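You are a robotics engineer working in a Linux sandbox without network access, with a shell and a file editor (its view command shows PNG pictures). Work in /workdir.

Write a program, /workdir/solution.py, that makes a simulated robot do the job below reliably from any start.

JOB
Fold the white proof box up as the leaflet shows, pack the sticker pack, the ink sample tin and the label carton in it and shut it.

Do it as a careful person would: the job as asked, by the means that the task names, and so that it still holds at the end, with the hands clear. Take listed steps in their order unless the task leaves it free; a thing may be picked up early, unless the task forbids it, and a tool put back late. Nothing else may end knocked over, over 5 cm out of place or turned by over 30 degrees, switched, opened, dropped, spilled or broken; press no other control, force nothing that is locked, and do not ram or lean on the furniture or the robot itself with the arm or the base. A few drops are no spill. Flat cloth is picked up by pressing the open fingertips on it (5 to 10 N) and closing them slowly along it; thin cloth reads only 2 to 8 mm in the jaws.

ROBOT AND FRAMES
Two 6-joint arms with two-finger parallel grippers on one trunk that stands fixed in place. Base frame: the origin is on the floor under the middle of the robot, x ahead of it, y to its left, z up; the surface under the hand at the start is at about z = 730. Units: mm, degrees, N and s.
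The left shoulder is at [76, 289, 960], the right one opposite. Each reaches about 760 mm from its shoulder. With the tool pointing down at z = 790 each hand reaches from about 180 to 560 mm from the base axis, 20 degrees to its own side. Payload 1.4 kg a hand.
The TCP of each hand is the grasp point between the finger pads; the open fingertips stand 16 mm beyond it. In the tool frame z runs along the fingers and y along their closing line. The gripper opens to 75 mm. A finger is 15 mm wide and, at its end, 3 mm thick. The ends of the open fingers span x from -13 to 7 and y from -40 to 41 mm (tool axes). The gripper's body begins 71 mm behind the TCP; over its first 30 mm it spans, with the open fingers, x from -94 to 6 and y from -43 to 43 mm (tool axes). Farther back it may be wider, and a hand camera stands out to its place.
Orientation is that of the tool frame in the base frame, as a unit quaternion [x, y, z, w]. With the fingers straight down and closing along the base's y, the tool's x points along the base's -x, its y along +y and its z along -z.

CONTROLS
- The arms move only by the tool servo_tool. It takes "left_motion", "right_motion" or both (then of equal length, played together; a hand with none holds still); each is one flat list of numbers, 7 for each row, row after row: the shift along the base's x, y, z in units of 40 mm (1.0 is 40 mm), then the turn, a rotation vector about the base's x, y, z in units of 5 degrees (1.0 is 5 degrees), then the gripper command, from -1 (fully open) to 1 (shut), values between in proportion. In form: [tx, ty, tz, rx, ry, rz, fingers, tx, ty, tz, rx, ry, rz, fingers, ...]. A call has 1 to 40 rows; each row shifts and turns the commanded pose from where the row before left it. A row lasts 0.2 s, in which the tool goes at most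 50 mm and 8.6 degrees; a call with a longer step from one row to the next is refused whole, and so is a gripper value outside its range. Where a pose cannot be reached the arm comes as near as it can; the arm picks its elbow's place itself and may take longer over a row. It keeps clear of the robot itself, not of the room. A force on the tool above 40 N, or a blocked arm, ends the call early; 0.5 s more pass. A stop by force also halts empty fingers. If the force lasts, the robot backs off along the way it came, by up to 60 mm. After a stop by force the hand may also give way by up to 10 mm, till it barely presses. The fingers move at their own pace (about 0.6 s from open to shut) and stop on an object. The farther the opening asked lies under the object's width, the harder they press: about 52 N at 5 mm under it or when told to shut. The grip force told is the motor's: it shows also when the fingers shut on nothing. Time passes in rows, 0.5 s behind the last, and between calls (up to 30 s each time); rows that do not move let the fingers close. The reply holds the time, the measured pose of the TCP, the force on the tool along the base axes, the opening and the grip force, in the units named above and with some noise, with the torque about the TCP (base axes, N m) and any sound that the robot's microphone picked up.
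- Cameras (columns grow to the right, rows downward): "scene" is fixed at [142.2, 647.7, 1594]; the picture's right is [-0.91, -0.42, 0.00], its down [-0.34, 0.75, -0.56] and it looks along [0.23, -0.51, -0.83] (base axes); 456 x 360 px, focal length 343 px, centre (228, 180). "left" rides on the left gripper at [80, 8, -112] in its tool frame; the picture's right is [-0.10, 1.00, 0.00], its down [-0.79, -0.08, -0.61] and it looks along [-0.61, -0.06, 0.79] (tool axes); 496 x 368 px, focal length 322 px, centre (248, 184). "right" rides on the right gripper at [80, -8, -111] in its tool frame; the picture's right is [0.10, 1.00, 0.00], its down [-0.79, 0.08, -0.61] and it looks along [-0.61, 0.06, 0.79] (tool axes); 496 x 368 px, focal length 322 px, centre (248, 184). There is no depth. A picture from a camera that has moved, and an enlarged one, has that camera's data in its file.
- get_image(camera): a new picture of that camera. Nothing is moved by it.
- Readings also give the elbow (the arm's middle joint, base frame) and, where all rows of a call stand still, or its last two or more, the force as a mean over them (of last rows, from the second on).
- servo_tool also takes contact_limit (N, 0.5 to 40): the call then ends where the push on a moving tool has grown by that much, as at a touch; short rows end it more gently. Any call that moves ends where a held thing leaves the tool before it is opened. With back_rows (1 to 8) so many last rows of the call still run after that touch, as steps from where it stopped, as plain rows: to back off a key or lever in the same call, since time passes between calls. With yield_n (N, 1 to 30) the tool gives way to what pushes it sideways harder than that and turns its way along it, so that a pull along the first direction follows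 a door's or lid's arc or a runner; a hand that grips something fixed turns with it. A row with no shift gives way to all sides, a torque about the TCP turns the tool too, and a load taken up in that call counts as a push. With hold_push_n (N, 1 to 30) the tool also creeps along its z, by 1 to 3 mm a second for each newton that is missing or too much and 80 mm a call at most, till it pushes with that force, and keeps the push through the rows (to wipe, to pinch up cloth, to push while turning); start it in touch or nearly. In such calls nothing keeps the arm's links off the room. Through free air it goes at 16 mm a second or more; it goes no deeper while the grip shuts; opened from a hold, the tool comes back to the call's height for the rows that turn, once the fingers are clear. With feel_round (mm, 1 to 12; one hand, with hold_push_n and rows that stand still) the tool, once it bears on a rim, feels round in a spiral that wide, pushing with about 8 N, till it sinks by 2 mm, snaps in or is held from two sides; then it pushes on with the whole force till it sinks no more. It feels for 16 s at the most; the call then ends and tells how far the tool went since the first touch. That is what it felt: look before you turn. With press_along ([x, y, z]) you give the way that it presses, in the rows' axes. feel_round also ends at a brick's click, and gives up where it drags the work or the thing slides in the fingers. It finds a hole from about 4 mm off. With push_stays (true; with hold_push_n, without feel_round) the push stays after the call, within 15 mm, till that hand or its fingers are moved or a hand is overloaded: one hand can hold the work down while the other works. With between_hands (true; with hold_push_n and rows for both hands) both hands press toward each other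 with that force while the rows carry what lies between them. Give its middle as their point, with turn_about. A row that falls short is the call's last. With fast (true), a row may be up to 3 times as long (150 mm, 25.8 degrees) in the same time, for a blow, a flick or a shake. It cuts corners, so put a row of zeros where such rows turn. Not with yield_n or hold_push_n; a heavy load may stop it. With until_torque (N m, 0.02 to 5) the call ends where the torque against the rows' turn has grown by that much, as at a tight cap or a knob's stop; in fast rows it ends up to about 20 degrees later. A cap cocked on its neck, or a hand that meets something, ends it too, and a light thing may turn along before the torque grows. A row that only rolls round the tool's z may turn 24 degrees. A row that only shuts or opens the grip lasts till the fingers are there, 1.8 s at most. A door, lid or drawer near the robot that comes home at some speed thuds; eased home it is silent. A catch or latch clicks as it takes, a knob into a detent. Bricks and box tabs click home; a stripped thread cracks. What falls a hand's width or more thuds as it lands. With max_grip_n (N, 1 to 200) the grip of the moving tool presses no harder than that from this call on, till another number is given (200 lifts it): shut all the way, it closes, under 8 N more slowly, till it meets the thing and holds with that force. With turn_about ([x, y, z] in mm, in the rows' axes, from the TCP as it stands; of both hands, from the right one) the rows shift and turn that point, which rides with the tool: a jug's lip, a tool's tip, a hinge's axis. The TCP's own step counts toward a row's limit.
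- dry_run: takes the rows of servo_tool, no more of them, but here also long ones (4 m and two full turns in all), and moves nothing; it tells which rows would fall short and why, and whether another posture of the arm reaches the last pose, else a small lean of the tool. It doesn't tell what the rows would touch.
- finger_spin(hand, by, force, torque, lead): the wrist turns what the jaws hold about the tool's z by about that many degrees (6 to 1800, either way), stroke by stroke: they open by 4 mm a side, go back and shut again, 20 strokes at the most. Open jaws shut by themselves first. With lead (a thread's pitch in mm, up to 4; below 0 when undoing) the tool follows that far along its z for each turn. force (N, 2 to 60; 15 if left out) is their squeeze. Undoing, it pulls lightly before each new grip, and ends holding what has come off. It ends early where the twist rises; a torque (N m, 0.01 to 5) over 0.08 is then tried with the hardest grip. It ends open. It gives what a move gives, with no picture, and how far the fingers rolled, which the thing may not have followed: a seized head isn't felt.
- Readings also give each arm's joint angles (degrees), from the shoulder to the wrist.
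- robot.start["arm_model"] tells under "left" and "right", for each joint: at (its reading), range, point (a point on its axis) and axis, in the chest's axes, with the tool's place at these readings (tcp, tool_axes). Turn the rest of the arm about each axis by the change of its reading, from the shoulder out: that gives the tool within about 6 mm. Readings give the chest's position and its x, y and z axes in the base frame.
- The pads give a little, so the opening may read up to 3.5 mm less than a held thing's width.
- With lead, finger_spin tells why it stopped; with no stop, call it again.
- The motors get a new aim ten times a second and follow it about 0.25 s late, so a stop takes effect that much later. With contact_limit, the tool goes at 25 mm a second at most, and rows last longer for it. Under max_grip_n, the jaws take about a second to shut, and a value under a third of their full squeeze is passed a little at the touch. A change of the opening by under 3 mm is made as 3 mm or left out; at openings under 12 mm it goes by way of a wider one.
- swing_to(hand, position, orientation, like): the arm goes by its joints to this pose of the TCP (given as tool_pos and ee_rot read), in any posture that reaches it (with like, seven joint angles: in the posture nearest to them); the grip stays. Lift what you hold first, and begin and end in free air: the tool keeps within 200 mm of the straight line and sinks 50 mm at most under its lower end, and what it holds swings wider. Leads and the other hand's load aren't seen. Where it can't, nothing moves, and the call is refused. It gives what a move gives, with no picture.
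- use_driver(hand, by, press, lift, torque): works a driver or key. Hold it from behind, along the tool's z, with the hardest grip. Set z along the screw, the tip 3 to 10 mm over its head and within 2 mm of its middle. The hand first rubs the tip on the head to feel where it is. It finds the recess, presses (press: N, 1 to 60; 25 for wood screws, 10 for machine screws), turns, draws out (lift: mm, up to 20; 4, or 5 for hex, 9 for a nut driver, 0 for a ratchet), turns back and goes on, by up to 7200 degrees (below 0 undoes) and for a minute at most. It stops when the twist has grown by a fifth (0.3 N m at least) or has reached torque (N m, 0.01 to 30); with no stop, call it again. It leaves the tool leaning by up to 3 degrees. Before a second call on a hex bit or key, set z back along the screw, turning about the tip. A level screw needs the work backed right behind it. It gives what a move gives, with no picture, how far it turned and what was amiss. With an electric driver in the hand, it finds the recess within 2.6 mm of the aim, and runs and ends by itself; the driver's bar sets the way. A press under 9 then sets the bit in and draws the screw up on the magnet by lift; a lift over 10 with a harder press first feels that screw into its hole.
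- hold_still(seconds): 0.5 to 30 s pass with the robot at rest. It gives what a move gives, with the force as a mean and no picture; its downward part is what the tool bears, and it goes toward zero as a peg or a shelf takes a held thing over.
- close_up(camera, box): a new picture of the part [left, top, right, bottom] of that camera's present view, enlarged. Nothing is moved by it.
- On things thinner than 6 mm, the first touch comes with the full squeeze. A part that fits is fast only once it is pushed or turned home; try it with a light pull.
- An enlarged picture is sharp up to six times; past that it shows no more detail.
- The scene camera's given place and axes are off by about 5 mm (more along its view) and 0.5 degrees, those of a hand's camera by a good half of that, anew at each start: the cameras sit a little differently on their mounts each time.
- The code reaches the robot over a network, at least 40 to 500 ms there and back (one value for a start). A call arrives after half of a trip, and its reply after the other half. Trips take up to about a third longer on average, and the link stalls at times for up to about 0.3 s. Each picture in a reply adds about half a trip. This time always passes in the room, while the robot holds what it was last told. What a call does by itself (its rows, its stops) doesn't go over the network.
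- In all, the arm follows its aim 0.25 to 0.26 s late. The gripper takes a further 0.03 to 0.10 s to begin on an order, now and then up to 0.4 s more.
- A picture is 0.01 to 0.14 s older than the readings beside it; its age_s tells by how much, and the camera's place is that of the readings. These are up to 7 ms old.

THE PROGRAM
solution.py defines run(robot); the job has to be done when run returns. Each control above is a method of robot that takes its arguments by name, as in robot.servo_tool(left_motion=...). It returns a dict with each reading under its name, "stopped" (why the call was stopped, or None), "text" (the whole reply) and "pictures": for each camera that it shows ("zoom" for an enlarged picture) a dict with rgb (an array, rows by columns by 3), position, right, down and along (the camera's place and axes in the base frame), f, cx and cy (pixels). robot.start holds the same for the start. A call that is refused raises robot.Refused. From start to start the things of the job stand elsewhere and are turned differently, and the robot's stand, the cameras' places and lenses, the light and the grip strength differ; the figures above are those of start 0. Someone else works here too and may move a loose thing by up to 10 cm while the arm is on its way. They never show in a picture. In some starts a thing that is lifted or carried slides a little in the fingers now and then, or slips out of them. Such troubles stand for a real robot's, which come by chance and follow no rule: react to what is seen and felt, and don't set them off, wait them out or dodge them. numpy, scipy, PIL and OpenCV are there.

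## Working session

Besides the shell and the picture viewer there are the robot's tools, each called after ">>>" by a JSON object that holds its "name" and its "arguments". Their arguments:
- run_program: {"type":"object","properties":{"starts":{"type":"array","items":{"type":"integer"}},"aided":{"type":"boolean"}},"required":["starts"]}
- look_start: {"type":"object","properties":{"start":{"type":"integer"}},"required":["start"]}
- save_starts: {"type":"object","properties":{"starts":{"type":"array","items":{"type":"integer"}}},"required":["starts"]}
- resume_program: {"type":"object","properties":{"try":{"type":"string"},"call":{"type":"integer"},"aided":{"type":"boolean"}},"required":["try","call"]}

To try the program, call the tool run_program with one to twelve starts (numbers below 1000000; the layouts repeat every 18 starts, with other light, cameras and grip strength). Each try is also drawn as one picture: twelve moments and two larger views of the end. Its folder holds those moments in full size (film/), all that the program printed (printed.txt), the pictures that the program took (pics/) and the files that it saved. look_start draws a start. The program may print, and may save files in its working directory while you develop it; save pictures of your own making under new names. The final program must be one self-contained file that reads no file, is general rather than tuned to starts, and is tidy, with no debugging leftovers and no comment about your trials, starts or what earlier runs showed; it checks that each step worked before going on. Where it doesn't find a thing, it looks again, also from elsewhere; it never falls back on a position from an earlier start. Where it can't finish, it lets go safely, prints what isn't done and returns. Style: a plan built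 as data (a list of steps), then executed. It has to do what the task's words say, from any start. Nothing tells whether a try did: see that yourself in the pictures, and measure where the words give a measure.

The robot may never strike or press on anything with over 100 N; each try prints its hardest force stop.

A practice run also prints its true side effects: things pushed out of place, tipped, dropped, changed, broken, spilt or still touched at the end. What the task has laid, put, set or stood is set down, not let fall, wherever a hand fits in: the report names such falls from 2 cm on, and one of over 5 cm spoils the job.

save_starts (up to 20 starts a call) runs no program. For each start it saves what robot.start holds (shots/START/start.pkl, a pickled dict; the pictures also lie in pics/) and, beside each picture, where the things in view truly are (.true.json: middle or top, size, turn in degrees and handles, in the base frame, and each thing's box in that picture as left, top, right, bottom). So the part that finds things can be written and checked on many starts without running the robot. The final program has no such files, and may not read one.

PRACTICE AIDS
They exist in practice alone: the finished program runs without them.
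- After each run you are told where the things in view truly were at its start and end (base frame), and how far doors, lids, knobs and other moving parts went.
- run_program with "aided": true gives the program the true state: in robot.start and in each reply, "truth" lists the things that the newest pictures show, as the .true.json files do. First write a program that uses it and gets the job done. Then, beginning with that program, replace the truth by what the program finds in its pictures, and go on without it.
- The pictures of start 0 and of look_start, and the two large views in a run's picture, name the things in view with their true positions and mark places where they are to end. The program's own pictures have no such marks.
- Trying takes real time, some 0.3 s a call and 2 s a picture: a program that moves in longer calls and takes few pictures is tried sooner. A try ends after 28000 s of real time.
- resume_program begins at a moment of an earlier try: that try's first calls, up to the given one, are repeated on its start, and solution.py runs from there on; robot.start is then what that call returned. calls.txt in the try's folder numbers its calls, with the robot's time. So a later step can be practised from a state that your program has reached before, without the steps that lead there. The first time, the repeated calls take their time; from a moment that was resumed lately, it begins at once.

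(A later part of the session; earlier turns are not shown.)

>>> {"name": "run_program", "arguments": {"starts": [9,11,13,15,16,17], "aided": true}}

```text
start 9: the program ran to its end; ended at 294 s after 179 calls; force stops 0; side effects: none; picture: runs/076_start9/film.png
truly, at the start (base frame, mm): white proof box middle [474.0, 153.0, 731.0], turned -15.0 degrees; sticker pack middle [500.0, -378.0, 749.0], turned 29.0 degrees; white proof box inside top [475.0, 154.0, 733.0], turned -15.0 degrees; ink sample tin middle [466.0, -297.0, 753.0], turned 26.0 degrees; label carton middle [419.0, -220.0, 752.0], turned 22.0 degrees; white proof box left front ear middle [333.0, 74.0, 731.0], turned to -0.0 degrees (shut 90.0, open 0.0); white proof box inner wall middle [432.0, -10.0, 731.0], turned to -0.0 degrees (shut 90.0, open 0.0); white proof box wall top middle [439.0, 17.0, 731.0], turned to -0.0 degrees (shut 90.0, open 0.0); white proof box left side middle [362.0, 182.0, 731.0], turned to 0.0 degrees (shut 90.0, open 0.0); white proof box front wall middle [446.0, 45.0, 731.0], turned to -0.0 degrees (shut 90.0, open 0.0); proofs board middle [460.0, -294.0, 737.0], turned 26.0 degrees; white proof box left back ear middle [390.0, 290.0, 731.0], turned to 0.0 degrees (shut 90.0, open 0.0); white proof box right front ear middle [559.0, 14.0, 731.0], turned to -0.0 degrees (shut 90.0, open 0.0); white proof box back wall middle [503.0, 261.0, 731.0], turned to -0.0 degrees (shut 90.0, open 0.0); white proof box right side middle [587.0, 123.0, 731.0], turned to 0.0 degrees (shut 90.0, open 0.0)
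truly, at the end (base frame, mm): white proof box middle [408.0, 149.0, 732.0], turned -14.0 degrees; sticker pack middle [500.0, -378.0, 749.0], turned 29.0 degrees; white proof box inside top [408.0, 151.0, 733.0], turned -14.0 degrees; ink sample tin middle [466.0, -297.0, 753.0], turned 26.0 degrees; label carton middle [419.0, -220.0, 752.0], turned 22.0 degrees; white proof box left side middle [295.0, 177.0, 732.0], turned to 0.0 degrees (shut 90.0, open 0.0); white proof box left front ear middle [268.0, 67.0, 732.0], turned to 0.0 degrees (shut 90.0, open 0.0); white proof box left back ear middle [321.0, 285.0, 732.0], turned to 0.0 degrees (shut 90.0, open 0.0); white proof box front wall middle [382.0, 41.0, 732.0], turned to 0.0 degrees (shut 90.0, open 0.0); white proof box back wall middle [434.0, 258.0, 731.0], turned to -0.0 degrees (shut 90.0, open 0.0); white proof box wall top middle [375.0, 13.0, 732.0], turned to 0.0 degrees (shut 90.0, open 0.0); proofs board middle [460.0, -294.0, 737.0], turned 26.0 degrees; white proof box inner wall middle [369.0, -14.0, 732.0], turned to -0.0 degrees (shut 90.0, open 0.0); white proof box right side middle [521.0, 122.0, 732.0], turned to 0.1 degrees (shut 90.0, open 0.0); white proof box left lid wing middle [357.0, 390.0, 732.0], turned to 0.0 degrees (shut 90.0, open 0.0); white proof box right front ear middle [495.0, 12.0, 732.0], turned to 0.0 degrees (shut 90.0, open 0.0)
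truly, parts that move: white proof box left front ear turns from 90 (shut) to 0 (open) degrees: -0 at the start, -0 to -0 on the way, 0 at the end; white proof box inner wall turns from 90 (shut) to 0 (open) degrees: -0 at the start, -0 to -0 on the way, -0 at the end; white proof box wall top turns from 90 (shut) to 0 (open) degrees: -0 at the start, -0 to -0 on the way, 0 at the end; white proof box left side turns from 90 (shut) to 0 (open) degrees: 0 at the start, 0 to 0 on the way, 0 at the end; white proof box front wall turns from 90 (shut) to 0 (open) degrees: -0 at the start, -0 to -0 on the way, 0 at the end; white proof box left back ear turns from 90 (shut) to 0 (open) degrees: 0 at the start, 0 to 0 on the way, 0 at the end; white proof box right front ear turns from 90 (shut) to 0 (open) degrees: -0 at the start, -0 to -0 on the way, 0 at the end; white proof box back wall turns from 90 (shut) to 0 (open) degrees: -0 at the start, -0 to -0 on the way, -0 at the end

start 11: the program ran to its end; ended at 179 s after 129 calls; force stops 0; side effects: none; picture: runs/076_start11/film.png
truly, at the start (base frame, mm): white proof box middle [343.0, 19.0, 731.0], turned 6.0 degrees; sticker pack middle [423.0, -231.0, 749.0], turned -158.0 degrees; white proof box inside top [343.0, 20.0, 733.0], turned 6.0 degrees; ink sample tin middle [447.0, -316.0, 753.0], turned -161.0 degrees; label carton middle [485.0, -399.0, 752.0], turned -165.0 degrees; white proof box left side middle [227.0, 6.0, 731.0], turned to 0.0 degrees (shut 90.0, open 0.0); white proof box left front ear middle [239.0, -105.0, 731.0], turned to -0.0 degrees (shut 90.0, open 0.0); white proof box front wall middle [354.0, -93.0, 731.0], turned to -0.0 degrees (shut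 90.0, open 0.0); proofs board middle [453.0, -320.0, 737.0], turned -161.0 degrees; white proof box wall top middle [357.0, -121.0, 731.0], turned to -0.0 degrees (shut 90.0, open 0.0); white proof box left back ear middle [216.0, 117.0, 731.0], turned to 0.0 degrees (shut 90.0, open 0.0); white proof box back wall middle [331.0, 130.0, 731.0], turned to -0.0 degrees (shut 90.0, open 0.0); white proof box inner wall middle [360.0, -149.0, 731.0], turned to -0.0 degrees (shut 90.0, open 0.0); white proof box right side middle [459.0, 31.0, 731.0], turned to 0.0 degrees (shut 90.0, open 0.0); white proof box right front ear middle [470.0, -81.0, 731.0], turned to -0.0 degrees (shut 90.0, open 0.0); white proof box right back ear middle [447.0, 141.0, 731.0], turned to 0.0 degrees (shut 90.0, open 0.0)
truly, at the end (base frame, mm): white proof box middle [363.0, 36.0, 732.0], turned 10.0 degrees; sticker pack middle [423.0, -231.0, 749.0], turned -158.0 degrees; white proof box inside top [363.0, 37.0, 733.0], turned 10.0 degrees; ink sample tin middle [447.0, -316.0, 753.0], turned -161.0 degrees; label carton middle [485.0, -399.0, 752.0], turned -165.0 degrees; white proof box left side middle [249.0, 16.0, 732.0], turned to 0.0 degrees (shut 90.0, open 0.0); white proof box back wall middle [344.0, 146.0, 732.0], turned to 0.0 degrees (shut 90.0, open 0.0); white proof box left front ear middle [268.0, -95.0, 732.0], turned to 0.0 degrees (shut 90.0, open 0.0); white proof box front wall middle [383.0, -74.0, 732.0], turned to 0.0 degrees (shut 90.0, open 0.0); white proof box lid middle [326.0, 251.0, 732.0], turned to -0.0 degrees (shut 90.0, open 0.0); white proof box wall top middle [388.0, -102.0, 732.0], turned to 0.0 degrees (shut 90.0, open 0.0); proofs board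 middle [453.0, -320.0, 737.0], turned -161.0 degrees; white proof box right side middle [478.0, 56.0, 732.0], turned to 0.0 degrees (shut 90.0, open 0.0); white proof box inner wall middle [392.0, -130.0, 732.0], turned to 0.0 degrees (shut 90.0, open 0.0); white proof box right back ear middle [459.0, 165.0, 732.0], turned to 0.0 degrees (shut 90.0, open 0.0); white proof box right front ear middle [498.0, -55.0, 732.0], turned to 0.0 degrees (shut 90.0, open 0.0)
truly, parts that move: white proof box left side turns from 90 (shut) to 0 (open) degrees: 0 at the start, 0 to 0 on the way, 0 at the end; white proof box left front ear turns from 90 (shut) to 0 (open) degrees: -0 at the start, -0 to -0 on the way, 0 at the end; white proof box front wall turns from 90 (shut) to 0 (open) degrees: -0 at the start, -0 to -0 on the way, 0 at the end; white proof box wall top turns from 90 (shut) to 0 (open) degrees: -0 at the start, -0 to -0 on the way, 0 at the end; white proof box left back ear turns from 90 (shut) to 0 (open) degrees: 0 at the start, 0 to 0 on the way, 0 at the end; white proof box back wall turns from 90 (shut) to 0 (open) degrees: -0 at the start, -0 to -0 on the way, 0 at the end; white proof box inner wall turns from 90 (shut) to 0 (open) degrees: -0 at the start, -0 to -0 on the way, 0 at the end; white proof box right side turns from 90 (shut) to 0 (open) degrees: 0 at the start, 0 to 0 on the way, 0 at the end

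start 13: the program ran to its end; ended at 604 s after 295 calls; force stops 0; side effects: none; picture: runs/076_start13/film.png
truly, at the start (base frame, mm): white proof box middle [362.0, 59.0, 731.0], turned -11.0 degrees; sticker pack middle [306.0, -268.0, 749.0], turned -82.0 degrees; white proof box inside top [362.0, 61.0, 733.0], turned -11.0 degrees; ink sample tin middle [394.0, -265.0, 753.0], turned -85.0 degrees; label carton middle [483.0, -249.0, 752.0], turned -89.0 degrees; white proof box left side middle [247.0, 81.0, 731.0], turned to 0.0 degrees (shut 90.0, open 0.0); proofs board middle [398.0, -260.0, 737.0], turned -85.0 degrees; white proof box left front ear middle [226.0, -29.0, 731.0], turned to -0.0 degrees (shut 90.0, open 0.0); white proof box front wall middle [340.0, -51.0, 731.0], turned to -0.0 degrees (shut 90.0, open 0.0); white proof box inner wall middle [330.0, -106.0, 731.0], turned to -0.0 degrees (shut 90.0, open 0.0); white proof box wall top middle [335.0, -79.0, 731.0], turned to -0.0 degrees (shut 90.0, open 0.0); white proof box left back ear middle [269.0, 190.0, 731.0], turned to 0.0 degrees (shut 90.0, open 0.0); white proof box back wall middle [383.0, 169.0, 731.0], turned to -0.0 degrees (shut 90.0, open 0.0); white proof box right side middle [476.0, 37.0, 731.0], turned to 0.0 degrees (shut 90.0, open 0.0); white proof box right front ear middle [455.0, -74.0, 731.0], turned to -0.0 degrees (shut 90.0, open 0.0); white proof box right back ear middle [497.0, 146.0, 731.0], turned to 0.0 degrees (shut 90.0, open 0.0)
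truly, at the end (base frame, mm): white proof box middle [279.0, 83.0, 732.0], turned -28.0 degrees; sticker pack middle [306.0, -268.0, 749.0], turned -82.0 degrees; white proof box inside top [279.0, 85.0, 733.0], turned -28.0 degrees; ink sample tin middle [394.0, -265.0, 753.0], turned -85.0 degrees; label carton middle [483.0, -249.0, 752.0], turned -89.0 degrees; white proof box left side middle [176.0, 137.0, 739.0], turned to 16.4 degrees (shut 90.0, open 0.0); white proof box left back ear middle [228.0, 236.0, 739.0], turned to 0.0 degrees (shut 90.0, open 0.0); proofs board middle [398.0, -260.0, 737.0], turned -85.0 degrees; white proof box front wall middle [227.0, -15.0, 732.0], turned to 0.0 degrees (shut 90.0, open 0.0); white proof box wall top middle [213.0, -41.0, 732.0], turned to -0.0 degrees (shut 90.0, open 0.0); white proof box back wall middle [331.0, 182.0, 731.0], turned to -0.0 degrees (shut 90.0, open 0.0); white proof box inner wall middle [200.0, -65.0, 732.0], turned to -0.0 degrees (shut 90.0, open 0.0); white proof box right side middle [382.0, 29.0, 732.0], turned to 0.1 degrees (shut 90.0, open 0.0); white proof box left lid wing middle [288.0, 329.0, 732.0], turned to 0.5 degrees (shut 90.0, open 0.0); white proof box right front ear middle [329.0, -70.0, 732.0], turned to 0.0 degrees (shut 90.0, open 0.0); white proof box lid middle [380.0, 277.0, 731.0], turned to 0.0 degrees (shut 90.0, open 0.0)
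truly, parts that move: white proof box left side turns from 90 (shut) to 0 (open) degrees: 0 at the start, 0 to 65.7 on the way, 16.4 at the end; white proof box left front ear turns from 90 (shut) to 0 (open) degrees: -0 at the start, -0 to -0 on the way, 0 at the end; white proof box front wall turns from 90 (shut) to 0 (open) degrees: -0 at the start, -0 to 0.1 on the way, 0 at the end; white proof box inner wall turns from 90 (shut) to 0 (open) degrees: -0 at the start, -0 to -0 on the way, -0 at the end; white proof box wall top turns from 90 (shut) to 0 (open) degrees: -0 at the start, -0 to -0 on the way, -0 at the end; white proof box left back ear turns from 90 (shut) to 0 (open) degrees: 0 at the start, 0 to 0 on the way, 0 at the end; white proof box back wall turns from 90 (shut) to 0 (open) degrees: -0 at the start, -0 to 0.1 on the way, -0 at the end; white proof box right side turns from 90 (shut) to 0 (open) degrees: 0 at the start, 0 to 0.1 on the way, 0.1 at the end

start 15: the program ran to its end; ended at 723 s after 312 calls; force stops 1, the hardest at 40 N; side effects: none; picture: runs/076_start15/film.png
truly, at the start (base frame, mm): white proof box middle [302.0, 73.0, 731.0], turned -21.0 degrees; sticker pack middle [386.0, -317.0, 749.0], turned -71.0 degrees; white proof box inside top [302.0, 74.0, 733.0], turned -21.0 degrees; ink sample tin middle [472.0, -298.0, 753.0], turned -74.0 degrees; label carton middle [556.0, -265.0, 752.0], turned -78.0 degrees; white proof box front wall middle [261.0, -32.0, 731.0], turned to -0.0 degrees (shut 90.0, open 0.0); white proof box wall top middle [251.0, -58.0, 731.0], turned to -0.0 degrees (shut 90.0, open 0.0); white proof box inner wall middle [241.0, -84.0, 731.0], turned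 to -0.0 degrees (shut 90.0, open 0.0); white proof box right front ear middle [370.0, -74.0, 731.0], turned to -0.0 degrees (shut 90.0, open 0.0); white proof box right side middle [410.0, 31.0, 731.0], turned to 0.0 degrees (shut 90.0, open 0.0); white proof box left side middle [193.0, 115.0, 731.0], turned to 0.0 degrees (shut 90.0, open 0.0); proofs board middle [476.0, -292.0, 737.0], turned -74.0 degrees; white proof box back wall middle [342.0, 177.0, 731.0], turned to -0.0 degrees (shut 90.0, open 0.0); white proof box right back ear middle [450.0, 135.0, 731.0], turned to 0.0 degrees (shut 90.0, open 0.0); white proof box left back ear middle [233.0, 218.0, 731.0], turned to 0.0 degrees (shut 90.0, open 0.0); white proof box lid middle [380.0, 276.0, 731.0], turned to 0.0 degrees (shut 90.0, open 0.0)
truly, at the end (base frame, mm): white proof box middle [336.0, 141.0, 732.0], turned -27.0 degrees; sticker pack middle [386.0, -317.0, 749.0], turned -71.0 degrees; white proof box inside top [337.0, 142.0, 733.0], turned -27.0 degrees; ink sample tin middle [472.0, -298.0, 753.0], turned -74.0 degrees; label carton middle [556.0, -265.0, 752.0], turned -78.0 degrees; white proof box left side middle [233.0, 192.0, 739.0], turned to 17.9 degrees (shut 90.0, open 0.0); white proof box left front ear middle [182.0, 92.0, 739.0], turned to 0.0 degrees (shut 90.0, open 0.0); white proof box left back ear middle [283.0, 292.0, 739.0], turned to 0.0 degrees (shut 90.0, open 0.0); white proof box front wall middle [286.0, 41.0, 732.0], turned to 0.1 degrees (shut 90.0, open 0.0); white proof box back wall middle [386.0, 240.0, 732.0], turned to -0.0 degrees (shut 90.0, open 0.0); white proof box wall top middle [273.0, 15.0, 732.0], turned to -0.0 degrees (shut 90.0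, open 0.0); proofs board middle [476.0, -292.0, 737.0], turned -74.0 degrees; white proof box inner wall middle [260.0, -10.0, 732.0], turned to -0.0 degrees (shut 90.0, open 0.0); white proof box left lid wing middle [340.0, 386.0, 732.0], turned to 0.6 degrees (shut 90.0, open 0.0); white proof box right side middle [440.0, 88.0, 732.0], turned to 0.0 degrees (shut 90.0, open 0.0); white proof box lid middle [434.0, 336.0, 731.0], turned to 0.0 degrees (shut 90.0, open 0.0)
truly, parts that move: white proof box front wall turns from 90 (shut) to 0 (open) degrees: -0 at the start, -0 to 0.2 on the way, 0.1 at the end; white proof box wall top turns from 90 (shut) to 0 (open) degrees: -0 at the start, -0 to -0 on the way, -0 at the end; white proof box inner wall turns from 90 (shut) to 0 (open) degrees: -0 at the start, -0 to -0 on the way, -0 at the end; white proof box right front ear turns from 90 (shut) to 0 (open) degrees: -0 at the start, -0 to 0.1 on the way, 0.1 at the end; white proof box right side turns from 90 (shut) to 0 (open) degrees: 0 at the start, 0 to 0 on the way, 0 at the end; white proof box left side turns from 90 (shut) to 0 (open) degrees: 0 at the start, 0 to 75.2 on the way, 17.9 at the end; white proof box back wall turns from 90 (shut) to 0 (open) degrees: -0 at the start, -0 to -0 on the way, -0 at the end; white proof box right back ear turns from 90 (shut) to 0 (open) degrees: 0 at the start, 0 to 0 on the way, 0 at the end

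start 16: the program ran to its end; ended at 292 s after 174 calls; force stops 0; side effects: none; picture: runs/076_start16/film.png
truly, at the start (base frame, mm): white proof box middle [454.0, 100.0, 731.0], turned -12.0 degrees; sticker pack middle [530.0, -173.0, 749.0], turned -135.0 degrees; white proof box inside top [454.0, 102.0, 733.0], turned -12.0 degrees; ink sample tin middle [585.0, -242.0, 753.0], turned -138.0 degrees; label carton middle [651.0, -303.0, 752.0], turned -142.0 degrees; white proof box left side middle [339.0, 123.0, 731.0], turned to 0.0 degrees (shut 90.0, open 0.0); white proof box left front ear middle [317.0, 13.0, 731.0], turned to -0.0 degrees (shut 90.0, open 0.0); white proof box left back ear middle [362.0, 232.0, 731.0], turned to 0.0 degrees (shut 90.0, open 0.0); white proof box inner wall middle [420.0, -65.0, 731.0], turned to -0.0 degrees (shut 90.0, open 0.0); white proof box front wall middle [431.0, -9.0, 731.0], turned to -0.0 degrees (shut 90.0, open 0.0); white proof box wall top middle [425.0, -37.0, 731.0], turned to -0.0 degrees (shut 90.0, open 0.0); white proof box back wall middle [476.0, 210.0, 731.0], turned to -0.0 degrees (shut 90.0, open 0.0); white proof box left lid wing middle [394.0, 338.0, 731.0], turned to 0.0 degrees (shut 90.0, open 0.0); white proof box right side middle [568.0, 77.0, 731.0], turned to 0.0 degrees (shut 90.0, open 0.0); proofs board middle [592.0, -242.0, 737.0], turned -138.0 degrees; white proof box right front ear middle [545.0, -34.0, 731.0], turned to -0.0 degrees (shut 90.0, open 0.0)
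truly, at the end (base frame, mm): white proof box middle [403.0, 99.0, 732.0], turned -7.0 degrees; sticker pack middle [530.0, -173.0, 749.0], turned -135.0 degrees; white proof box inside top [404.0, 100.0, 733.0], turned -7.0 degrees; ink sample tin middle [585.0, -242.0, 753.0], turned -138.0 degrees; label carton middle [651.0, -303.0, 752.0], turned -142.0 degrees; white proof box left side middle [288.0, 112.0, 732.0], turned to 0.0 degrees (shut 90.0, open 0.0); white proof box left back ear middle [301.0, 223.0, 732.0], turned to 0.1 degrees (shut 90.0, open 0.0); white proof box left front ear middle [275.0, 0.0, 732.0], turned to 0.0 degrees (shut 90.0, open 0.0); white proof box back wall middle [416.0, 210.0, 732.0], turned to -0.0 degrees (shut 90.0, open 0.0); white proof box front wall middle [391.0, -12.0, 732.0], turned to 0.0 degrees (shut 90.0, open 0.0); white proof box wall top middle [387.0, -41.0, 732.0], turned to -0.0 degrees (shut 90.0, open 0.0); white proof box inner wall middle [384.0, -68.0, 732.0], turned to -0.0 degrees (shut 90.0, open 0.0); white proof box right side middle [519.0, 85.0, 732.0], turned to 0.0 degrees (shut 90.0, open 0.0); white proof box left lid wing middle [323.0, 331.0, 732.0], turned to 0.0 degrees (shut 90.0, open 0.0); white proof box lid middle [429.0, 315.0, 731.0], turned to 0.0 degrees (shut 90.0, open 0.0); white proof box right back ear middle [532.0, 196.0, 732.0], turned to 0.0 degrees (shut 90.0, open 0.0)
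truly, parts that move: white proof box left side turns from 90 (shut) to 0 (open) degrees: 0 at the start, 0 to 0 on the way, 0 at the end; white proof box left front ear turns from 90 (shut) to 0 (open) degrees: -0 at the start, -0 to -0 on the way, 0 at the end; white proof box left back ear turns from 90 (shut) to 0 (open) degrees: 0 at the start, 0 to 0.1 on the way, 0.1 at the end; white proof box inner wall turns from 90 (shut) to 0 (open) degrees: -0 at the start, -0 to -0 on the way, -0 at the end; white proof box front wall turns from 90 (shut) to 0 (open) degrees: -0 at the start, -0 to -0 on the way, 0 at the end; white proof box wall top turns from 90 (shut) to 0 (open) degrees: -0 at the start, -0 to -0 on the way, -0 at the end; white proof box back wall turns from 90 (shut) to 0 (open) degrees: -0 at the start, -0 to -0 on the way, -0 at the end; white proof box left lid wing turns from 90 (shut) to 0 (open) degrees: 0 at the start, 0 to 0 on the way, 0 at the end

start 17: the program ran to its end; ended at 183 s after 129 calls; force stops 0; side effects: none; picture: runs/076_start17/film.png
truly, at the start (base frame, mm): white proof box middle [283.0, 120.0, 731.0], turned -15.0 degrees; sticker pack middle [351.0, -342.0, 749.0], turned 24.0 degrees; white proof box inside top [284.0, 121.0, 733.0], turned -15.0 degrees; ink sample tin middle [324.0, -258.0, 753.0], turned 21.0 degrees; label carton middle [283.0, -177.0, 752.0], turned 17.0 degrees; white proof box front wall middle [255.0, 11.0, 731.0], turned to -0.0 degrees (shut 90.0, open 0.0); white proof box wall top middle [248.0, -16.0, 731.0], turned to -0.0 degrees (shut 90.0, open 0.0); white proof box inner wall middle [241.0, -43.0, 731.0], turned to -0.0 degrees (shut 90.0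, open 0.0); proofs board middle [318.0, -255.0, 737.0], turned 21.0 degrees; white proof box right front ear middle [368.0, -19.0, 731.0], turned to -0.0 degrees (shut 90.0, open 0.0); white proof box right side middle [396.0, 90.0, 731.0], turned to 0.0 degrees (shut 90.0, open 0.0); white proof box left side middle [170.0, 149.0, 731.0], turned to -0.0 degrees (shut 90.0, open 0.0); white proof box back wall middle [311.0, 228.0, 731.0], turned to -0.0 degrees (shut 90.0, open 0.0); white proof box right back ear middle [424.0, 198.0, 731.0], turned to 0.0 degrees (shut 90.0, open 0.0); white proof box left back ear middle [199.0, 256.0, 731.0], turned to 0.0 degrees (shut 90.0, open 0.0); white proof box lid middle [338.0, 331.0, 731.0], turned to 0.0 degrees (shut 90.0, open 0.0)
truly, at the end (base frame, mm): white proof box middle [283.0, 120.0, 731.0], turned -15.0 degrees; white proof box inside top [284.0, 121.0, 733.0], turned -15.0 degrees; ink sample tin middle [324.0, -258.0, 753.0], turned 21.0 degrees; label carton middle [283.0, -177.0, 752.0], turned 17.0 degrees; white proof box lid flap middle [364.0, 430.0, 731.0], turned to 0.0 degrees (shut 90.0, open 0.0); white proof box left lid wing middle [236.0, 361.0, 731.0], turned to 0.0 degrees (shut 90.0, open 0.0); white proof box lid middle [338.0, 331.0, 731.0], turned to 0.0 degrees (shut 90.0, open 0.0); proofs board middle [318.0, -255.0, 737.0], turned 21.0 degrees; white proof box right front ear middle [368.0, -19.0, 731.0], turned to -0.0 degrees (shut 90.0, open 0.0); white proof box right lid wing middle [442.0, 307.0, 731.0], turned to 0.0 degrees (shut 90.0, open 0.0); white proof box left back ear middle [199.0, 256.0, 731.0], turned to 0.0 degrees (shut 90.0, open 0.0); white proof box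 inner wall middle [241.0, -43.0, 731.0], turned to -0.0 degrees (shut 90.0, open 0.0); white proof box wall top middle [248.0, -16.0, 731.0], turned to -0.0 degrees (shut 90.0, open 0.0); white proof box back wall middle [311.0, 228.0, 731.0], turned to -0.0 degrees (shut 90.0, open 0.0); white proof box front wall middle [255.0, 11.0, 731.0], turned to -0.0 degrees (shut 90.0, open 0.0); white proof box right side middle [396.0, 90.0, 731.0], turned to 0.0 degrees (shut 90.0, open 0.0)
truly, parts that move: white proof box front wall turns from 90 (shut) to 0 (open) degrees: -0 at the start, -0 to -0 on the way, -0 at the end; white proof box wall top turns from 90 (shut) to 0 (open) degrees: -0 at the start, -0 to -0 on the way, -0 at the end; white proof box inner wall turns from 90 (shut) to 0 (open) degrees: -0 at the start, -0 to -0 on the way, -0 at the end; white proof box right front ear turns from 90 (shut) to 0 (open) degrees: -0 at the start, -0 to -0 on the way, -0 at the end; white proof box right side turns from 90 (shut) to 0 (open) degrees: 0 at the start, 0 to 0 on the way, 0 at the end; white proof box left side turns from 90 (shut) to 0 (open) degrees: -0 at the start, -0 to -0 on the way, -0 at the end; white proof box back wall turns from 90 (shut) to 0 (open) degrees: -0 at the start, -0 to -0 on the way, -0 at the end; white proof box right back ear turns from 90 (shut) to 0 (open) degrees: 0 at the start, 0 to 0 on the way, 0 at the end
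```

```bash
cd /workdir; ls; ls src dev runs | head -150; wc -l src/*
```

```text
build.py
dev
pics
runs
shots
solution.py
src
start0
dev:
__pycache__
an.py
base.py
built
cal.pkl
cal2.pkl
calfit.py
calrun.py
core.py
devjob.py
harness.py
kin.py
lib.py
maps.py
mock.py
offline.py
old
ops.py
rig.py
show.py
states
t.sh
tail.sh
vis.py
x_all.py
x_sides.py
x_survey.py

runs:
002_start10
003_start9
004_start4
005_start10
006_start11
006_start13
007_start13
008_start13
009_start13
010_start13
011_start13
012_start13
013_start9
014_start9
015_start9
016_start13
017_start13
018_start9
019_start9
020_start9
021_start13
022_start13
023_start13
024_start13
025_start9
026_start13
027_start13
028_start13
029_start13
030_start13
031_start13
032_start13
033_start13
034_start13
035_start13
036_start13
037_start13
038_start13
039_start13
040_start13
041_start13
042_start13
043_start13
044_start13
045_start13
046_start13
047_start13
048_start13
049_start13
050_start13
051_start13
052_start13
053_start13
054_start13
055_start13
056_start13
057_start13
058_start13
059_start13
060_start13
061_start13
062_start13
063_start13
064_start13
065_start13
066_start13
067_start13
068_start13
069_start13
070_start13
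071_start13
072_start13
073_start13
074_start0
074_start1
074_start2
074_start3
074_start4
074_start5
074_start6
074_start7
074_start8
075_start10
075_start11
075_start12
075_start13
075_start14
075_start15
075_start16
075_start17
075_start6
075_start9
076_start11
076_start13
076_start15
076_start16
076_start17
076_start9

src:
0_head.py
1_geometry.py
2_arms.py
3_box.py
4a_vision.py
4b_survey.py
5_hands.py
6_eyes.py
7_folding.py
8_lid.py
8b_packing.py
9_job.py
   13 src/0_head.py
   80 src/1_geometry.py
  164 src/2_arms.py
   95 src/3_box.py
  251 src/4a_vision.py
  105 src/4b_survey.py
  212 src/5_hands.py
  126 src/6_eyes.py
  182 src/7_folding.py
  142 src/8_lid.py
   83 src/8b_packing.py
  184 src/9_job.py
 1637 total
```

```bash
cd /workdir; for s in 9 16 11 17; do echo "=== $s"; grep -v "^    " runs/076_start$s/log.txt | cut -c1-260 | tail -40; done
```

```text
=== 9
blank [477.6 150.5 -14.5] [474.5 152.9 -14.7] edge 304.0 pics 28
   p28-28 t153 [476.9 150.  -14.8] e[0. 0. 0.] s0.98
== 119 t153 0 find the blank and map the table
  route ['ratchet', 'roll', 'lay'] [476.9 150.  -14.8] -> [400.  160.   22.5] 4s
  slide[0,0] p29-29 t174 [414.5 146.9 -13.4] e[1.7 1.1 0.4] s0.98
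  route ['ratchet', 'roll', 'lay'] [414.5 146.9 -13.4] -> [400.  160.   22.5] 2s
  slide[0,0] p30-30 t194 [413.9 146.6 -13.6] e[1.2 0.8 0.2] s0.98
  route ['ratchet', 'roll', 'lay'] [413.9 146.6 -13.6] -> [400.  160.   22.5] 2s
  slide[0,0] p31-31 t214 [413.  146.5 -13.5] e[1.3 0.5 0.3] s0.98
  route ['ratchet', 'roll', 'lay'] [413.  146.5 -13.5] -> [400.  160.   22.5] 2s
  slide[0,0] p32-32 t234 [412.4 146.3 -13.6] e[1.2 0.  0.2] s0.98
  route ['ratchet', 'roll', 'lay'] [412.4 146.3 -13.6] -> [400.  160.   22.5] 2s
  slide[0,0] p33-33 t254 [411.9 146.2 -13.6] e[ 0.8 -0.2  0.1] s0.97
  route ['ratchet', 'roll', 'lay'] [411.9 146.2 -13.6] -> [400.  160.   22.5] 2s
  slide[0,0] p34-34 t274 [412.3 147.1 -13.4] e[1.4 0.6 0.3] s0.98
  route ['ratchet', 'roll', 'lay'] [412.3 147.1 -13.4] -> [400.  160.   22.5] 2s
  slide[0,0] p35-35 t294 [411.9 147.  -13.3] e[1.5 0.5 0.4] s0.97
^^^^^^
  File "solution.py", line 6, in go
  File "/workdir/dev/harness.py", line 94, in steps
  File "/workdir/dev/built/prog_005.py", line 1539, in fold_up
  File "/workdir/dev/built/prog_005.py", line 1528, in bring
prog.Trouble: the box does not slide to where the hands reach it

end 179 t294
=== 16
blank [454.4  96.7 -11.9] [453.6 100.1 -11.5] edge 301.0 pics 28
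   p28-28 t162 [455.9  97.  -11.7] e[0. 0. 0.] s0.97
== 118 t162 0 find the blank and map the table
  route ['ratchet', 'roll', 'lay'] [455.9  97.  -11.7] -> [400.  100.   22.5] 2s
  slide[0,0] p29-29 t180 [412.6  92.   -7.6] e[-0.5 -1.9 -0.3] s0.98
  route ['ratchet', 'roll', 'lay'] [412.6  92.   -7.6] -> [400.  100.   22.5] 2s
  slide[0,0] p30-30 t199 [409.3  92.2  -7.6] e[-0.7 -1.6 -0.2] s0.98
  route ['ratchet', 'roll', 'lay'] [409.3  92.2  -7.6] -> [400.  100.   22.5] 1s
  slide[0,0] p31-31 t217 [407.3  92.3  -7.7] e[-0.9 -2.1 -0.3] s0.98
  route ['ratchet', 'roll', 'lay'] [407.3  92.3  -7.7] -> [400.  100.   22.5] 2s
  slide[0,0] p32-32 t236 [406.6  93.2  -7.6] e[-1.4 -1.5 -0.4] s0.97
  route ['ratchet', 'roll', 'lay'] [406.6  93.2  -7.6] -> [400.  100.   22.5] 2s
  slide[0,0] p33-33 t254 [406.7  92.8  -7.6] e[-0.8 -2.1 -0.3] s0.97
  route ['ratchet', 'roll', 'lay'] [406.7  92.8  -7.6] -> [400.  100.   22.5] 2s
  slide[0,0] p34-34 t273 [406.4  92.6  -7.5] e[-0.7 -2.4 -0.3] s0.98
  route ['ratchet', 'roll', 'lay'] [406.4  92.6  -7.5] -> [400.  100.   22.5] 2s
  slide[0,0] p35-35 t292 [404.8  93.6  -7.2] e[-1.1 -2.1 -0.4] s0.98
^^^^^^
  File "solution.py", line 6, in go
  File "/workdir/dev/harness.py", line 94, in steps
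  File "/workdir/dev/built/prog_005.py", line 1539, in fold_up
  File "/workdir/dev/built/prog_005.py", line 1528, in bring
prog.Trouble: the box does not slide to where the hands reach it

end 174 t292
=== 11
blank [330.2  16.1   5.8] [342.8  18.6   6. ] edge 187.0 pics 27
   p27-27 t152 [330.   15.4   5.8] e[0. 0. 0.] s0.95
== 115 t152 0 find the blank and map the table
  route ['ratchet', 'roll', 'lay'] [330.   15.4   5.8] -> [360.  40.  15.] 1s
  slide[0,0] p28-28 t167 [350.   32.3   9.7] e[-0.8 -0.4 -0. ] s0.95
  !! 125 travel<ratchet stopped in row 14 (left hand): the arm was blocked (arm near the robot's body); the commanded pose is now the measured one
  !! 126 travel<ratchet left hand out of reach, approached as far as the arm can: row 4 (row 4: the arm would meet the robot's body; short by 17.0 mm and 0.0 degrees)
  !! 129 travel<ratchet left hand out of reach, approached as far as the arm can: row 24 (row 24: the arm would meet the robot's body; short by 10.0 mm and 0.0 degrees)
~~~~~~~~~~~~~~^^^^^^^^^^^^^^^^^^^^^^
  File "/workdir/dev/built/prog_005.py", line 780, in do
  File "/workdir/dev/built/prog_005.py", line 1125, in ratchet
  File "/workdir/dev/built/prog_005.py", line 876, in travel
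prog.Trouble: the left hand is held up on its way

end 129 t179
=== 17
Traceback (most recent call last):
  File "/workdir/dev/harness.py", line 89, in drive
  File "solution.py", line 6, in go
  File "/workdir/dev/harness.py", line 94, in steps
  File "/workdir/dev/built/prog_005.py", line 1033, in survey
prog.Trouble: the table, the leaflet or the board is not to be seen

end 129 t183
```

```bash
cd /workdir; cat src/0_head.py src/1_geometry.py src/2_arms.py src/3_box.py
```

```text
"""Folds the white proof box as its leaflet shows, packs the three things in it and shuts it."""
import re
from collections import namedtuple
from contextlib import suppress
from functools import lru_cache, partial, wraps
from itertools import chain, product

import cv2
import numpy as np
from scipy.ndimage import uniform_filter1d
from scipy.optimize import least_squares
from scipy.spatial import cKDTree
from scipy.spatial.transform import Rotation as Rot
# ---------------------------------------------------------------- geometry

X, Y, Z = np.eye(3)
TABLE = 730.0


class Trouble(Exception):
    """A step cannot be done as planned."""


class OutOfReach(Trouble):
    """No posture of the arm serves."""


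def vec(*a):
    return np.array(a, float)


def unit(v):
    return v / np.linalg.norm(v)


def turn(axis, deg):
    t = np.radians(deg)
    x, y, z = axis
    k = np.array([[0, -z, y], [z, 0, -x], [-y, x, 0]])
    return np.eye(3) + np.sin(t) * k + (1 - np.cos(t)) * k @ k


def rotvec(R):
    return np.degrees(Rot.from_matrix(R).as_rotvec())


def from_rotvec(v):
    n = np.linalg.norm(v)
    return turn(v / n, n) if n > 1e-9 else np.eye(3)


def cis(deg):
    return np.exp(1j * np.radians(deg))


def cos(deg):
    return np.cos(np.radians(deg))


def sin(deg):
    return np.sin(np.radians(deg))


def wrap(deg):
    return (deg + 180) % 360 - 180


class Frame:
    """A place and axes; maps local points to the frame's parent."""

    def __init__(self, p=(0, 0, 0), R=np.eye(3)):
        self.p, self.R = np.array(p, float), R

    def __call__(self, pts):
        return np.asarray(pts, float) @ self.R.T + self.p

    def __mul__(self, other):
        return Frame(self(other.p), self.R @ other.R)

    def inv(self):
        return Frame(-self.R.T @ self.p, self.R.T)

    def shifted(self, by):
        return Frame(self.p + by, self.R)


def planar(x, y, yaw, z=TABLE):
    return Frame((x, y, z), turn(Z, yaw))


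def about(point, axis, deg):
    R = turn(axis, deg)
    return Frame(point - R @ point, R)
# ---------------------------------------------------------------- arms

JOINTS = [0, 1, 3, 4, 5, 6]
STIFFNESS = vec(80, 80, 80, 10, 10, 10)          # N m per radian
FRICTION = vec(.15, .6, .4, .5, .2, .1)          # degrees by which a moving joint trails
SAG = vec(-.15, -.27, -.89, -1.1, .14, 0) / 50   # unread bending per degree of posture
SAG_ZERO = vec(40, 20, 95, 55, 90, 0)
MOST_LEAD = 115                                  # mm by which the aim may lie beyond the tool without a stop
STRETCHED = vec(0, 0, 90, 0, 90, 0)


class Chain:
    """Forward and inverse kinematics of one arm as its motors read it."""

    def __init__(self, start, hand):
        m = start['arm_model'][hand]
        chest = vec(0, 0, 960)
        self.at = np.array(m['at'])[JOINTS]
        self.range = np.array(m['range'])[JOINTS]
        self.points = np.array(m['point'])[JOINTS] + chest
        self.axes = np.array([unit(np.array(a)) for a in np.array(m['axis'])[JOINTS]])
        self.tool = Frame(m['tcp'] + chest, Rot.from_matrix(np.array(m['tool_axes']).T).as_matrix())
        self.tool, self.points, self.axes = self.links(STRETCHED)
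        self.at, self.axes = STRETCHED, np.round(self.axes)
        self.wrist = self.tool.inv()(vec(self.points[4, 0], *self.points[5, 1:]))

    def links(self, q):
        """The tool's frame, and each joint's point and axis."""
        F, points, axes = Frame(), [], []
        for p, a, d in zip(self.points, self.axes, q - self.at):
            points.append(F(p))
            axes.append(F.R @ a)
            F = F * about(p, a, d)
        return F * self.tool, np.array(points), np.array(axes)

    def solve(self, T):
        """Joint angles for a tool frame, and how many degrees they keep from their limits."""
        P, A = self.points, self.axes
        w = T(self.wrist) - P[0]
        az = np.arctan2(w[1], w[0])
        M = turn(Z, -np.degrees(az)) @ T.R @ self.tool.R.T
        pitch, side, roll = np.arctan2(-M[2, 0], M[0, 0]), np.arcsin(np.clip(M[1, 0], -1, 1)), np.arctan2(-M[1, 2], M[1, 1])
        plane = (P[:, 0] - P[0, 0]) + 1j * (P[:, 2] - P[0, 2])
        upper, fore = plane[2] - plane[1], plane[3] - plane[2]
        d = np.hypot(w[0], w[1]) + 1j * w[2] - (P[4, 0] - P[3, 0]) * np.exp(-1j * pitch) - plane[1]
        c = (abs(d) ** 2 + abs(upper) ** 2 - abs(fore) ** 2) / (2 * abs(d) * abs(upper))
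        elbow = abs(upper) * np.exp(1j * (np.angle(d) + np.arccos(np.clip(c, -1, 1))))
        q2, q23 = -np.angle(elbow / upper), -np.angle((d - elbow) / fore)
        q = STRETCHED + wrap(np.degrees([az * A[0, 2], q2, q23 - q2, pitch - q23, side * A[4, 2], roll * A[5, 0]]))
        stretch = (abs(upper) + abs(fore) - abs(d) - 4) / 2
        return q, min((q - self.range[:, 0]).min(), (self.range[:, 1] - q).min(), stretch)


class Way:
    """One leg of a motion: where the tool goes, its opening, and the forces it is to put on things there."""

    def __init__(self, tool=None, width=None, push=(), twist=(0, 0, 0), rows=None, speed=25, by_joints=False):
        self.twist = 1000 * np.array(twist, float)
        self.tool, self.width, self.push, self.rows, self.speed, self.by_joints = tool, width, push, rows, speed, by_joints


class Arm:
    """One arm: its true pose from the readings, and rows that make up for its soft, sticky joints."""

    def __init__(self, start, hand):
        self.hand, self.chain = hand, Chain(start, hand)
        self.error = np.zeros(15)       # joint offsets, shift of the foot, shift and turn of the camera; learnt from pictures
        self.read(start)
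        p = start['pictures'][hand]
        axes = Rot.from_matrix(np.array([p['right'], p['down'], p['along']]).T).as_matrix()
        self.mount = self.told.inv() * Frame(p['position'], axes)
        self.width = self.opening
        self.resync()

    def read(self, reply):
        h = self.hand
        self.q = np.array(reply[h + '_joint angles'])[JOINTS]
        self.told = Frame(reply[h + '_tool_pos'], Rot.from_quat(reply[h + '_ee_rot']).as_matrix())
        self.opening, self.force = reply[h + '_gripper_width'], np.array(reply[h + '_contact_force'])
        self.torque, self.squeeze = np.array(reply[h + '_wrist_torque']), reply[h + '_gripper_force']

    def resync(self):
        """After a stop the robot's aim is where the tool stands."""
        self.command, self.goal, self.wrench = self.told, self.q.copy(), np.zeros(6)
        self.slide, self.extra, self.lost = np.zeros(6), np.zeros(6), False

    def lose(self, aim, rows):
        """After a row that fell short the robot's aim lies somewhere near that row's end."""
        self.resync()
        for row in np.array(rows):
            aim = Frame(aim.p + 40 * row[:3], from_rotvec(5 * row[3:6]) @ aim.R)
        self.command, self.lost = aim, True

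    def true(self, q=None, error=None):
        q, e = self.q if q is None else q, self.error if error is None else error
        T = self.chain.links(q + e[:6] + SAG * (q - SAG_ZERO))[0]
        return Frame(T.p + e[6:9], T.R)

    def camera(self, q, error=None):
        e = self.error if error is None else error
        return self.true(q, e) * Frame(self.mount.p + e[9:12], self.mount.R @ from_rotvec(e[12:]))

    def miss(self, T):
        return np.linalg.norm(self.true()(tip()) - T(tip()))

    def solve(self, T):
        q, _ = self.chain.solve(Frame(T.p - self.error[6:9], T.R))
        q = (q - self.error[:6] + SAG * SAG_ZERO) / (1 + SAG)
        return q, min(_, (q - self.chain.range[:, 0]).min(), (self.chain.range[:, 1] - q).min())

    def rows(self, ways):
        out, before = [], dict(vars(self))
        for way in ways:
            q0, T0, w0 = self.goal, self.true(self.goal), self.wrench
            T1 = T0 if way.tool is None else way.tool
            q1, w1 = self.solve(T1)[0], np.r_[0, 0, 0, way.twist]
            for at, force in way.push:
                w1 += np.r_[force, np.cross(T1.R @ at, force)]
            swing = rotvec(T1.R @ T0.R.T)
            n = way.rows or int(np.ceil(max(1, np.linalg.norm(T1.p - T0.p) / way.speed, np.linalg.norm(swing) / min(7.5, way.speed / 4),
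                                            np.linalg.norm((w1 - w0)[:3]) / 4)))
            if way.width is not None:
                self.width = way.width
            for f in np.arange(1, n + 1) / n:
                q, margin = (q0 + f * (q1 - q0), 9) if way.by_joints else self.solve(
                    Frame(T0.p + f * (T1.p - T0.p), from_rotvec(f * swing) @ T0.R))
                if margin < -2:
                    vars(self).update(before)
                    raise OutOfReach(f'the {self.hand} hand does not reach')
                out += self.step(q, w0 + f * (w1 - w0))
        return out

    def load(self, q, wrench):
        """How far each joint's aim has to lie ahead for a force and torque, and how far the tool's aim then does."""
        T, P, A = self.chain.links(q)
        load = (np.cross(A, T.p - P) @ wrench[:3] + A @ wrench[3:]) / 1000 / STIFFNESS
        return np.degrees(load), np.linalg.norm(load @ np.cross(A, T.p - P))

    def step(self, q, wrench):
        load, lead = self.load(q, wrench)
        load *= min(1, MOST_LEAD / (1e-9 + lead))
        pressing = (np.abs(load) > 1) & (np.abs(q - self.goal) < .6)
        self.slide = np.where(pressing, np.sign(load), np.clip(self.slide + (q - self.goal) / .15, -1, 1))
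        self.goal, self.wrench = q, wrench
        T = self.chain.links(np.clip(q + self.extra + FRICTION * self.slide + load, *(self.chain.range + (.5, -.5)).T))[0]
        shift, swing = T.p - self.command.p, rotvec(T.R @ self.command.R.T)
        n = int(np.ceil(max(1, np.linalg.norm(shift) / 49, np.linalg.norm(swing) / 8.4)))
        self.command = T
        return [[*shift / 40 / n, *swing / 5 / n, float(np.clip(1 - self.width / 37.5, -1, 1))]] * n

    def insist(self, gain=.8):
        """Under a load that is not known well: aim farther by what the joints still miss."""
        most = np.degrees(vec(5, 9, 7, 3, 3, 2) / STIFFNESS)
        self.extra = np.clip(self.extra + gain * (self.goal - self.q), -most, most)


def tip(side=0, width=0):
    """The end of a finger (side 1 or -1), or the point between both, in the tool frame."""
    return vec(-3, side * width / 2, 16)


def placed(R, at, point=tip()):
    """The tool frame with axes R that has its given point at a place."""
    return Frame(at - R @ point, R)
# ---------------------------------------------------------------- the box

MID = 1.5
HINGES = {  # panel: parent, point of the crease in the flat blank, way out from it, length
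    'left side': (None, (-91.5, 0), (-1, 0), 48.6),
    'right side': (None, (91.5, 0), (1, 0), 48.6),
    'left front ear': ('left side', (-116, -83.2), (0, -1), 58.5),
    'right front ear': ('right side', (116, -83.2), (0, -1), 58.5),
    'left back ear': ('left side', (-116, 83.2), (0, 1), 56.8),
    'right back ear': ('right side', (116, 83.2), (0, 1), 56.8),
    'front wall': (None, (0, -86.6), (0, -1), 50.1),
    'wall top': ('front wall', (0, -136.7), (0, -1), 6.7),
    'inner wall': ('wall top', (0, -143.4), (0, -1), 46),
    'back wall': (None, (0, 86.5), (0, 1), 49.9),
    'lid': ('back wall', (0, 136.4), (0, 1), 163.1),
    'lid flap': ('lid', (0, 299.5), (0, 1), 40.7),
    'left lid wing': ('lid', (-86.8, 232), (-1, 0), 41.2),
    'right lid wing': ('lid', (86.8, 232), (1, 0), 41.2),
}
HALVES = {  # the right half of each panel's outline in the flat blank, or the whole of a right panel
    None: [(91.5, -86.6), (91.5, 86.5)],
    'side': [(91.5, -83.3), (140.1, -83.3), (140.1, 83.3), (91.5, 83.3)],
    'front ear': [(93.4, -83.2), (93.4, -141.7), (127.8, -141.7), (138.6, -121), (138.6, -83.2)],
    'back ear': [(138.6, 83.2), (138.6, 120), (128.3, 140), (93.4, 140), (93.4, 83.2)],
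    'front wall': [(91.4, -136.7), (91.4, -86.6)],
    'wall top': [(87.6, -143.4), (88, -136.7)],
    'inner wall': [(32.3, -189.4), (34, -192.6), (65, -192.6), (66.7, -189.4), (85, -189.4), (87.6, -143.4)],
    'back wall': [(91, 86.5), (91, 136.4)],
    'lid': [(86.8, 136.4), (86.8, 299.5)],
    'lid flap': [(82, 299.5), (69.3, 340.2)],
    'lid wing': [(86.8, 142), (95, 144.7), (103, 150.4), (113, 162), (121, 173.5), (128, 188), (128, 275.7), (86.8, 291.3)],
}


def outline(name):
    """A panel's corners, counter-clockwise."""
    if name in HALVES:
        half = np.array(HALVES[name])
        return np.r_[half, half[::-1] * (-1, 1)]
    side, kind = name.split(' ', 1)
    return np.array(HALVES[kind]) if side == 'right' else np.array(HALVES[kind])[::-1] * (-1, 1)


def along_edges(corners, step):
    return np.concatenate([np.linspace(a, b, 1 + int(np.linalg.norm(b - a) / step), endpoint=False)
                           for a, b in zip(corners, np.roll(corners, -1, 0))])


def lineage(name):
    """The creases that carry a panel."""
    return [] if name is None else [name, *lineage(HINGES[name][0])]


PANELS = [None, *HINGES]
CARRIES = np.array([[hinge in lineage(name) for hinge in HINGES] for name in PANELS])
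RIMS = {name: np.insert(along_edges(outline(name), 12), 2, MID, axis=1) for name in HINGES}
RIMS['lid'] = np.r_[RIMS['lid'], list(product(range(-60, 61, 30), range(165, 280, 28), [MID]))]


class Box:
    """Where the blank lies and how far each crease is folded."""

    def __init__(self, pose, angle=None):
        self.pose, self.angle = vec(*pose), angle or dict.fromkeys(HINGES, 0.0)
        self.panels = {None: planar(*pose)}

    def frame(self):
        return self.panels[None]

    def panel(self, name):
        """Maps the flat blank's points of a panel to where they are."""
        if name not in self.panels:
            parent, at, out, _ = HINGES[name]
            self.panels[name] = self.panel(parent) * about(vec(*at, MID), (out[1], -out[0], 0), self.angle[name])
        return self.panels[name]

    def crease(self, name):
        """On the parent's underside: x out over the crease, y along it, z to the inner face."""
        parent, at, out, _ = HINGES[name]
        out = vec(*out, 0)
        return self.panel(parent) * Frame((*at, 0), np.array([out, (-out[1], out[0], 0), Z]).T)

    def moved(self, pose):
        return Box(pose, self.angle)

    def bent(self, angles):
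        return Box(self.pose, {**self.angle, **angles})

    def rims(self, but=()):
        return np.concatenate([self.panel(name)(RIMS[name]) for name in HINGES if name not in but])

    def raised(self, but=()):
        """Points on the panels that stand up."""
        points = self.rims(but)
        return points[points[:, 2] > TABLE + 8]
```

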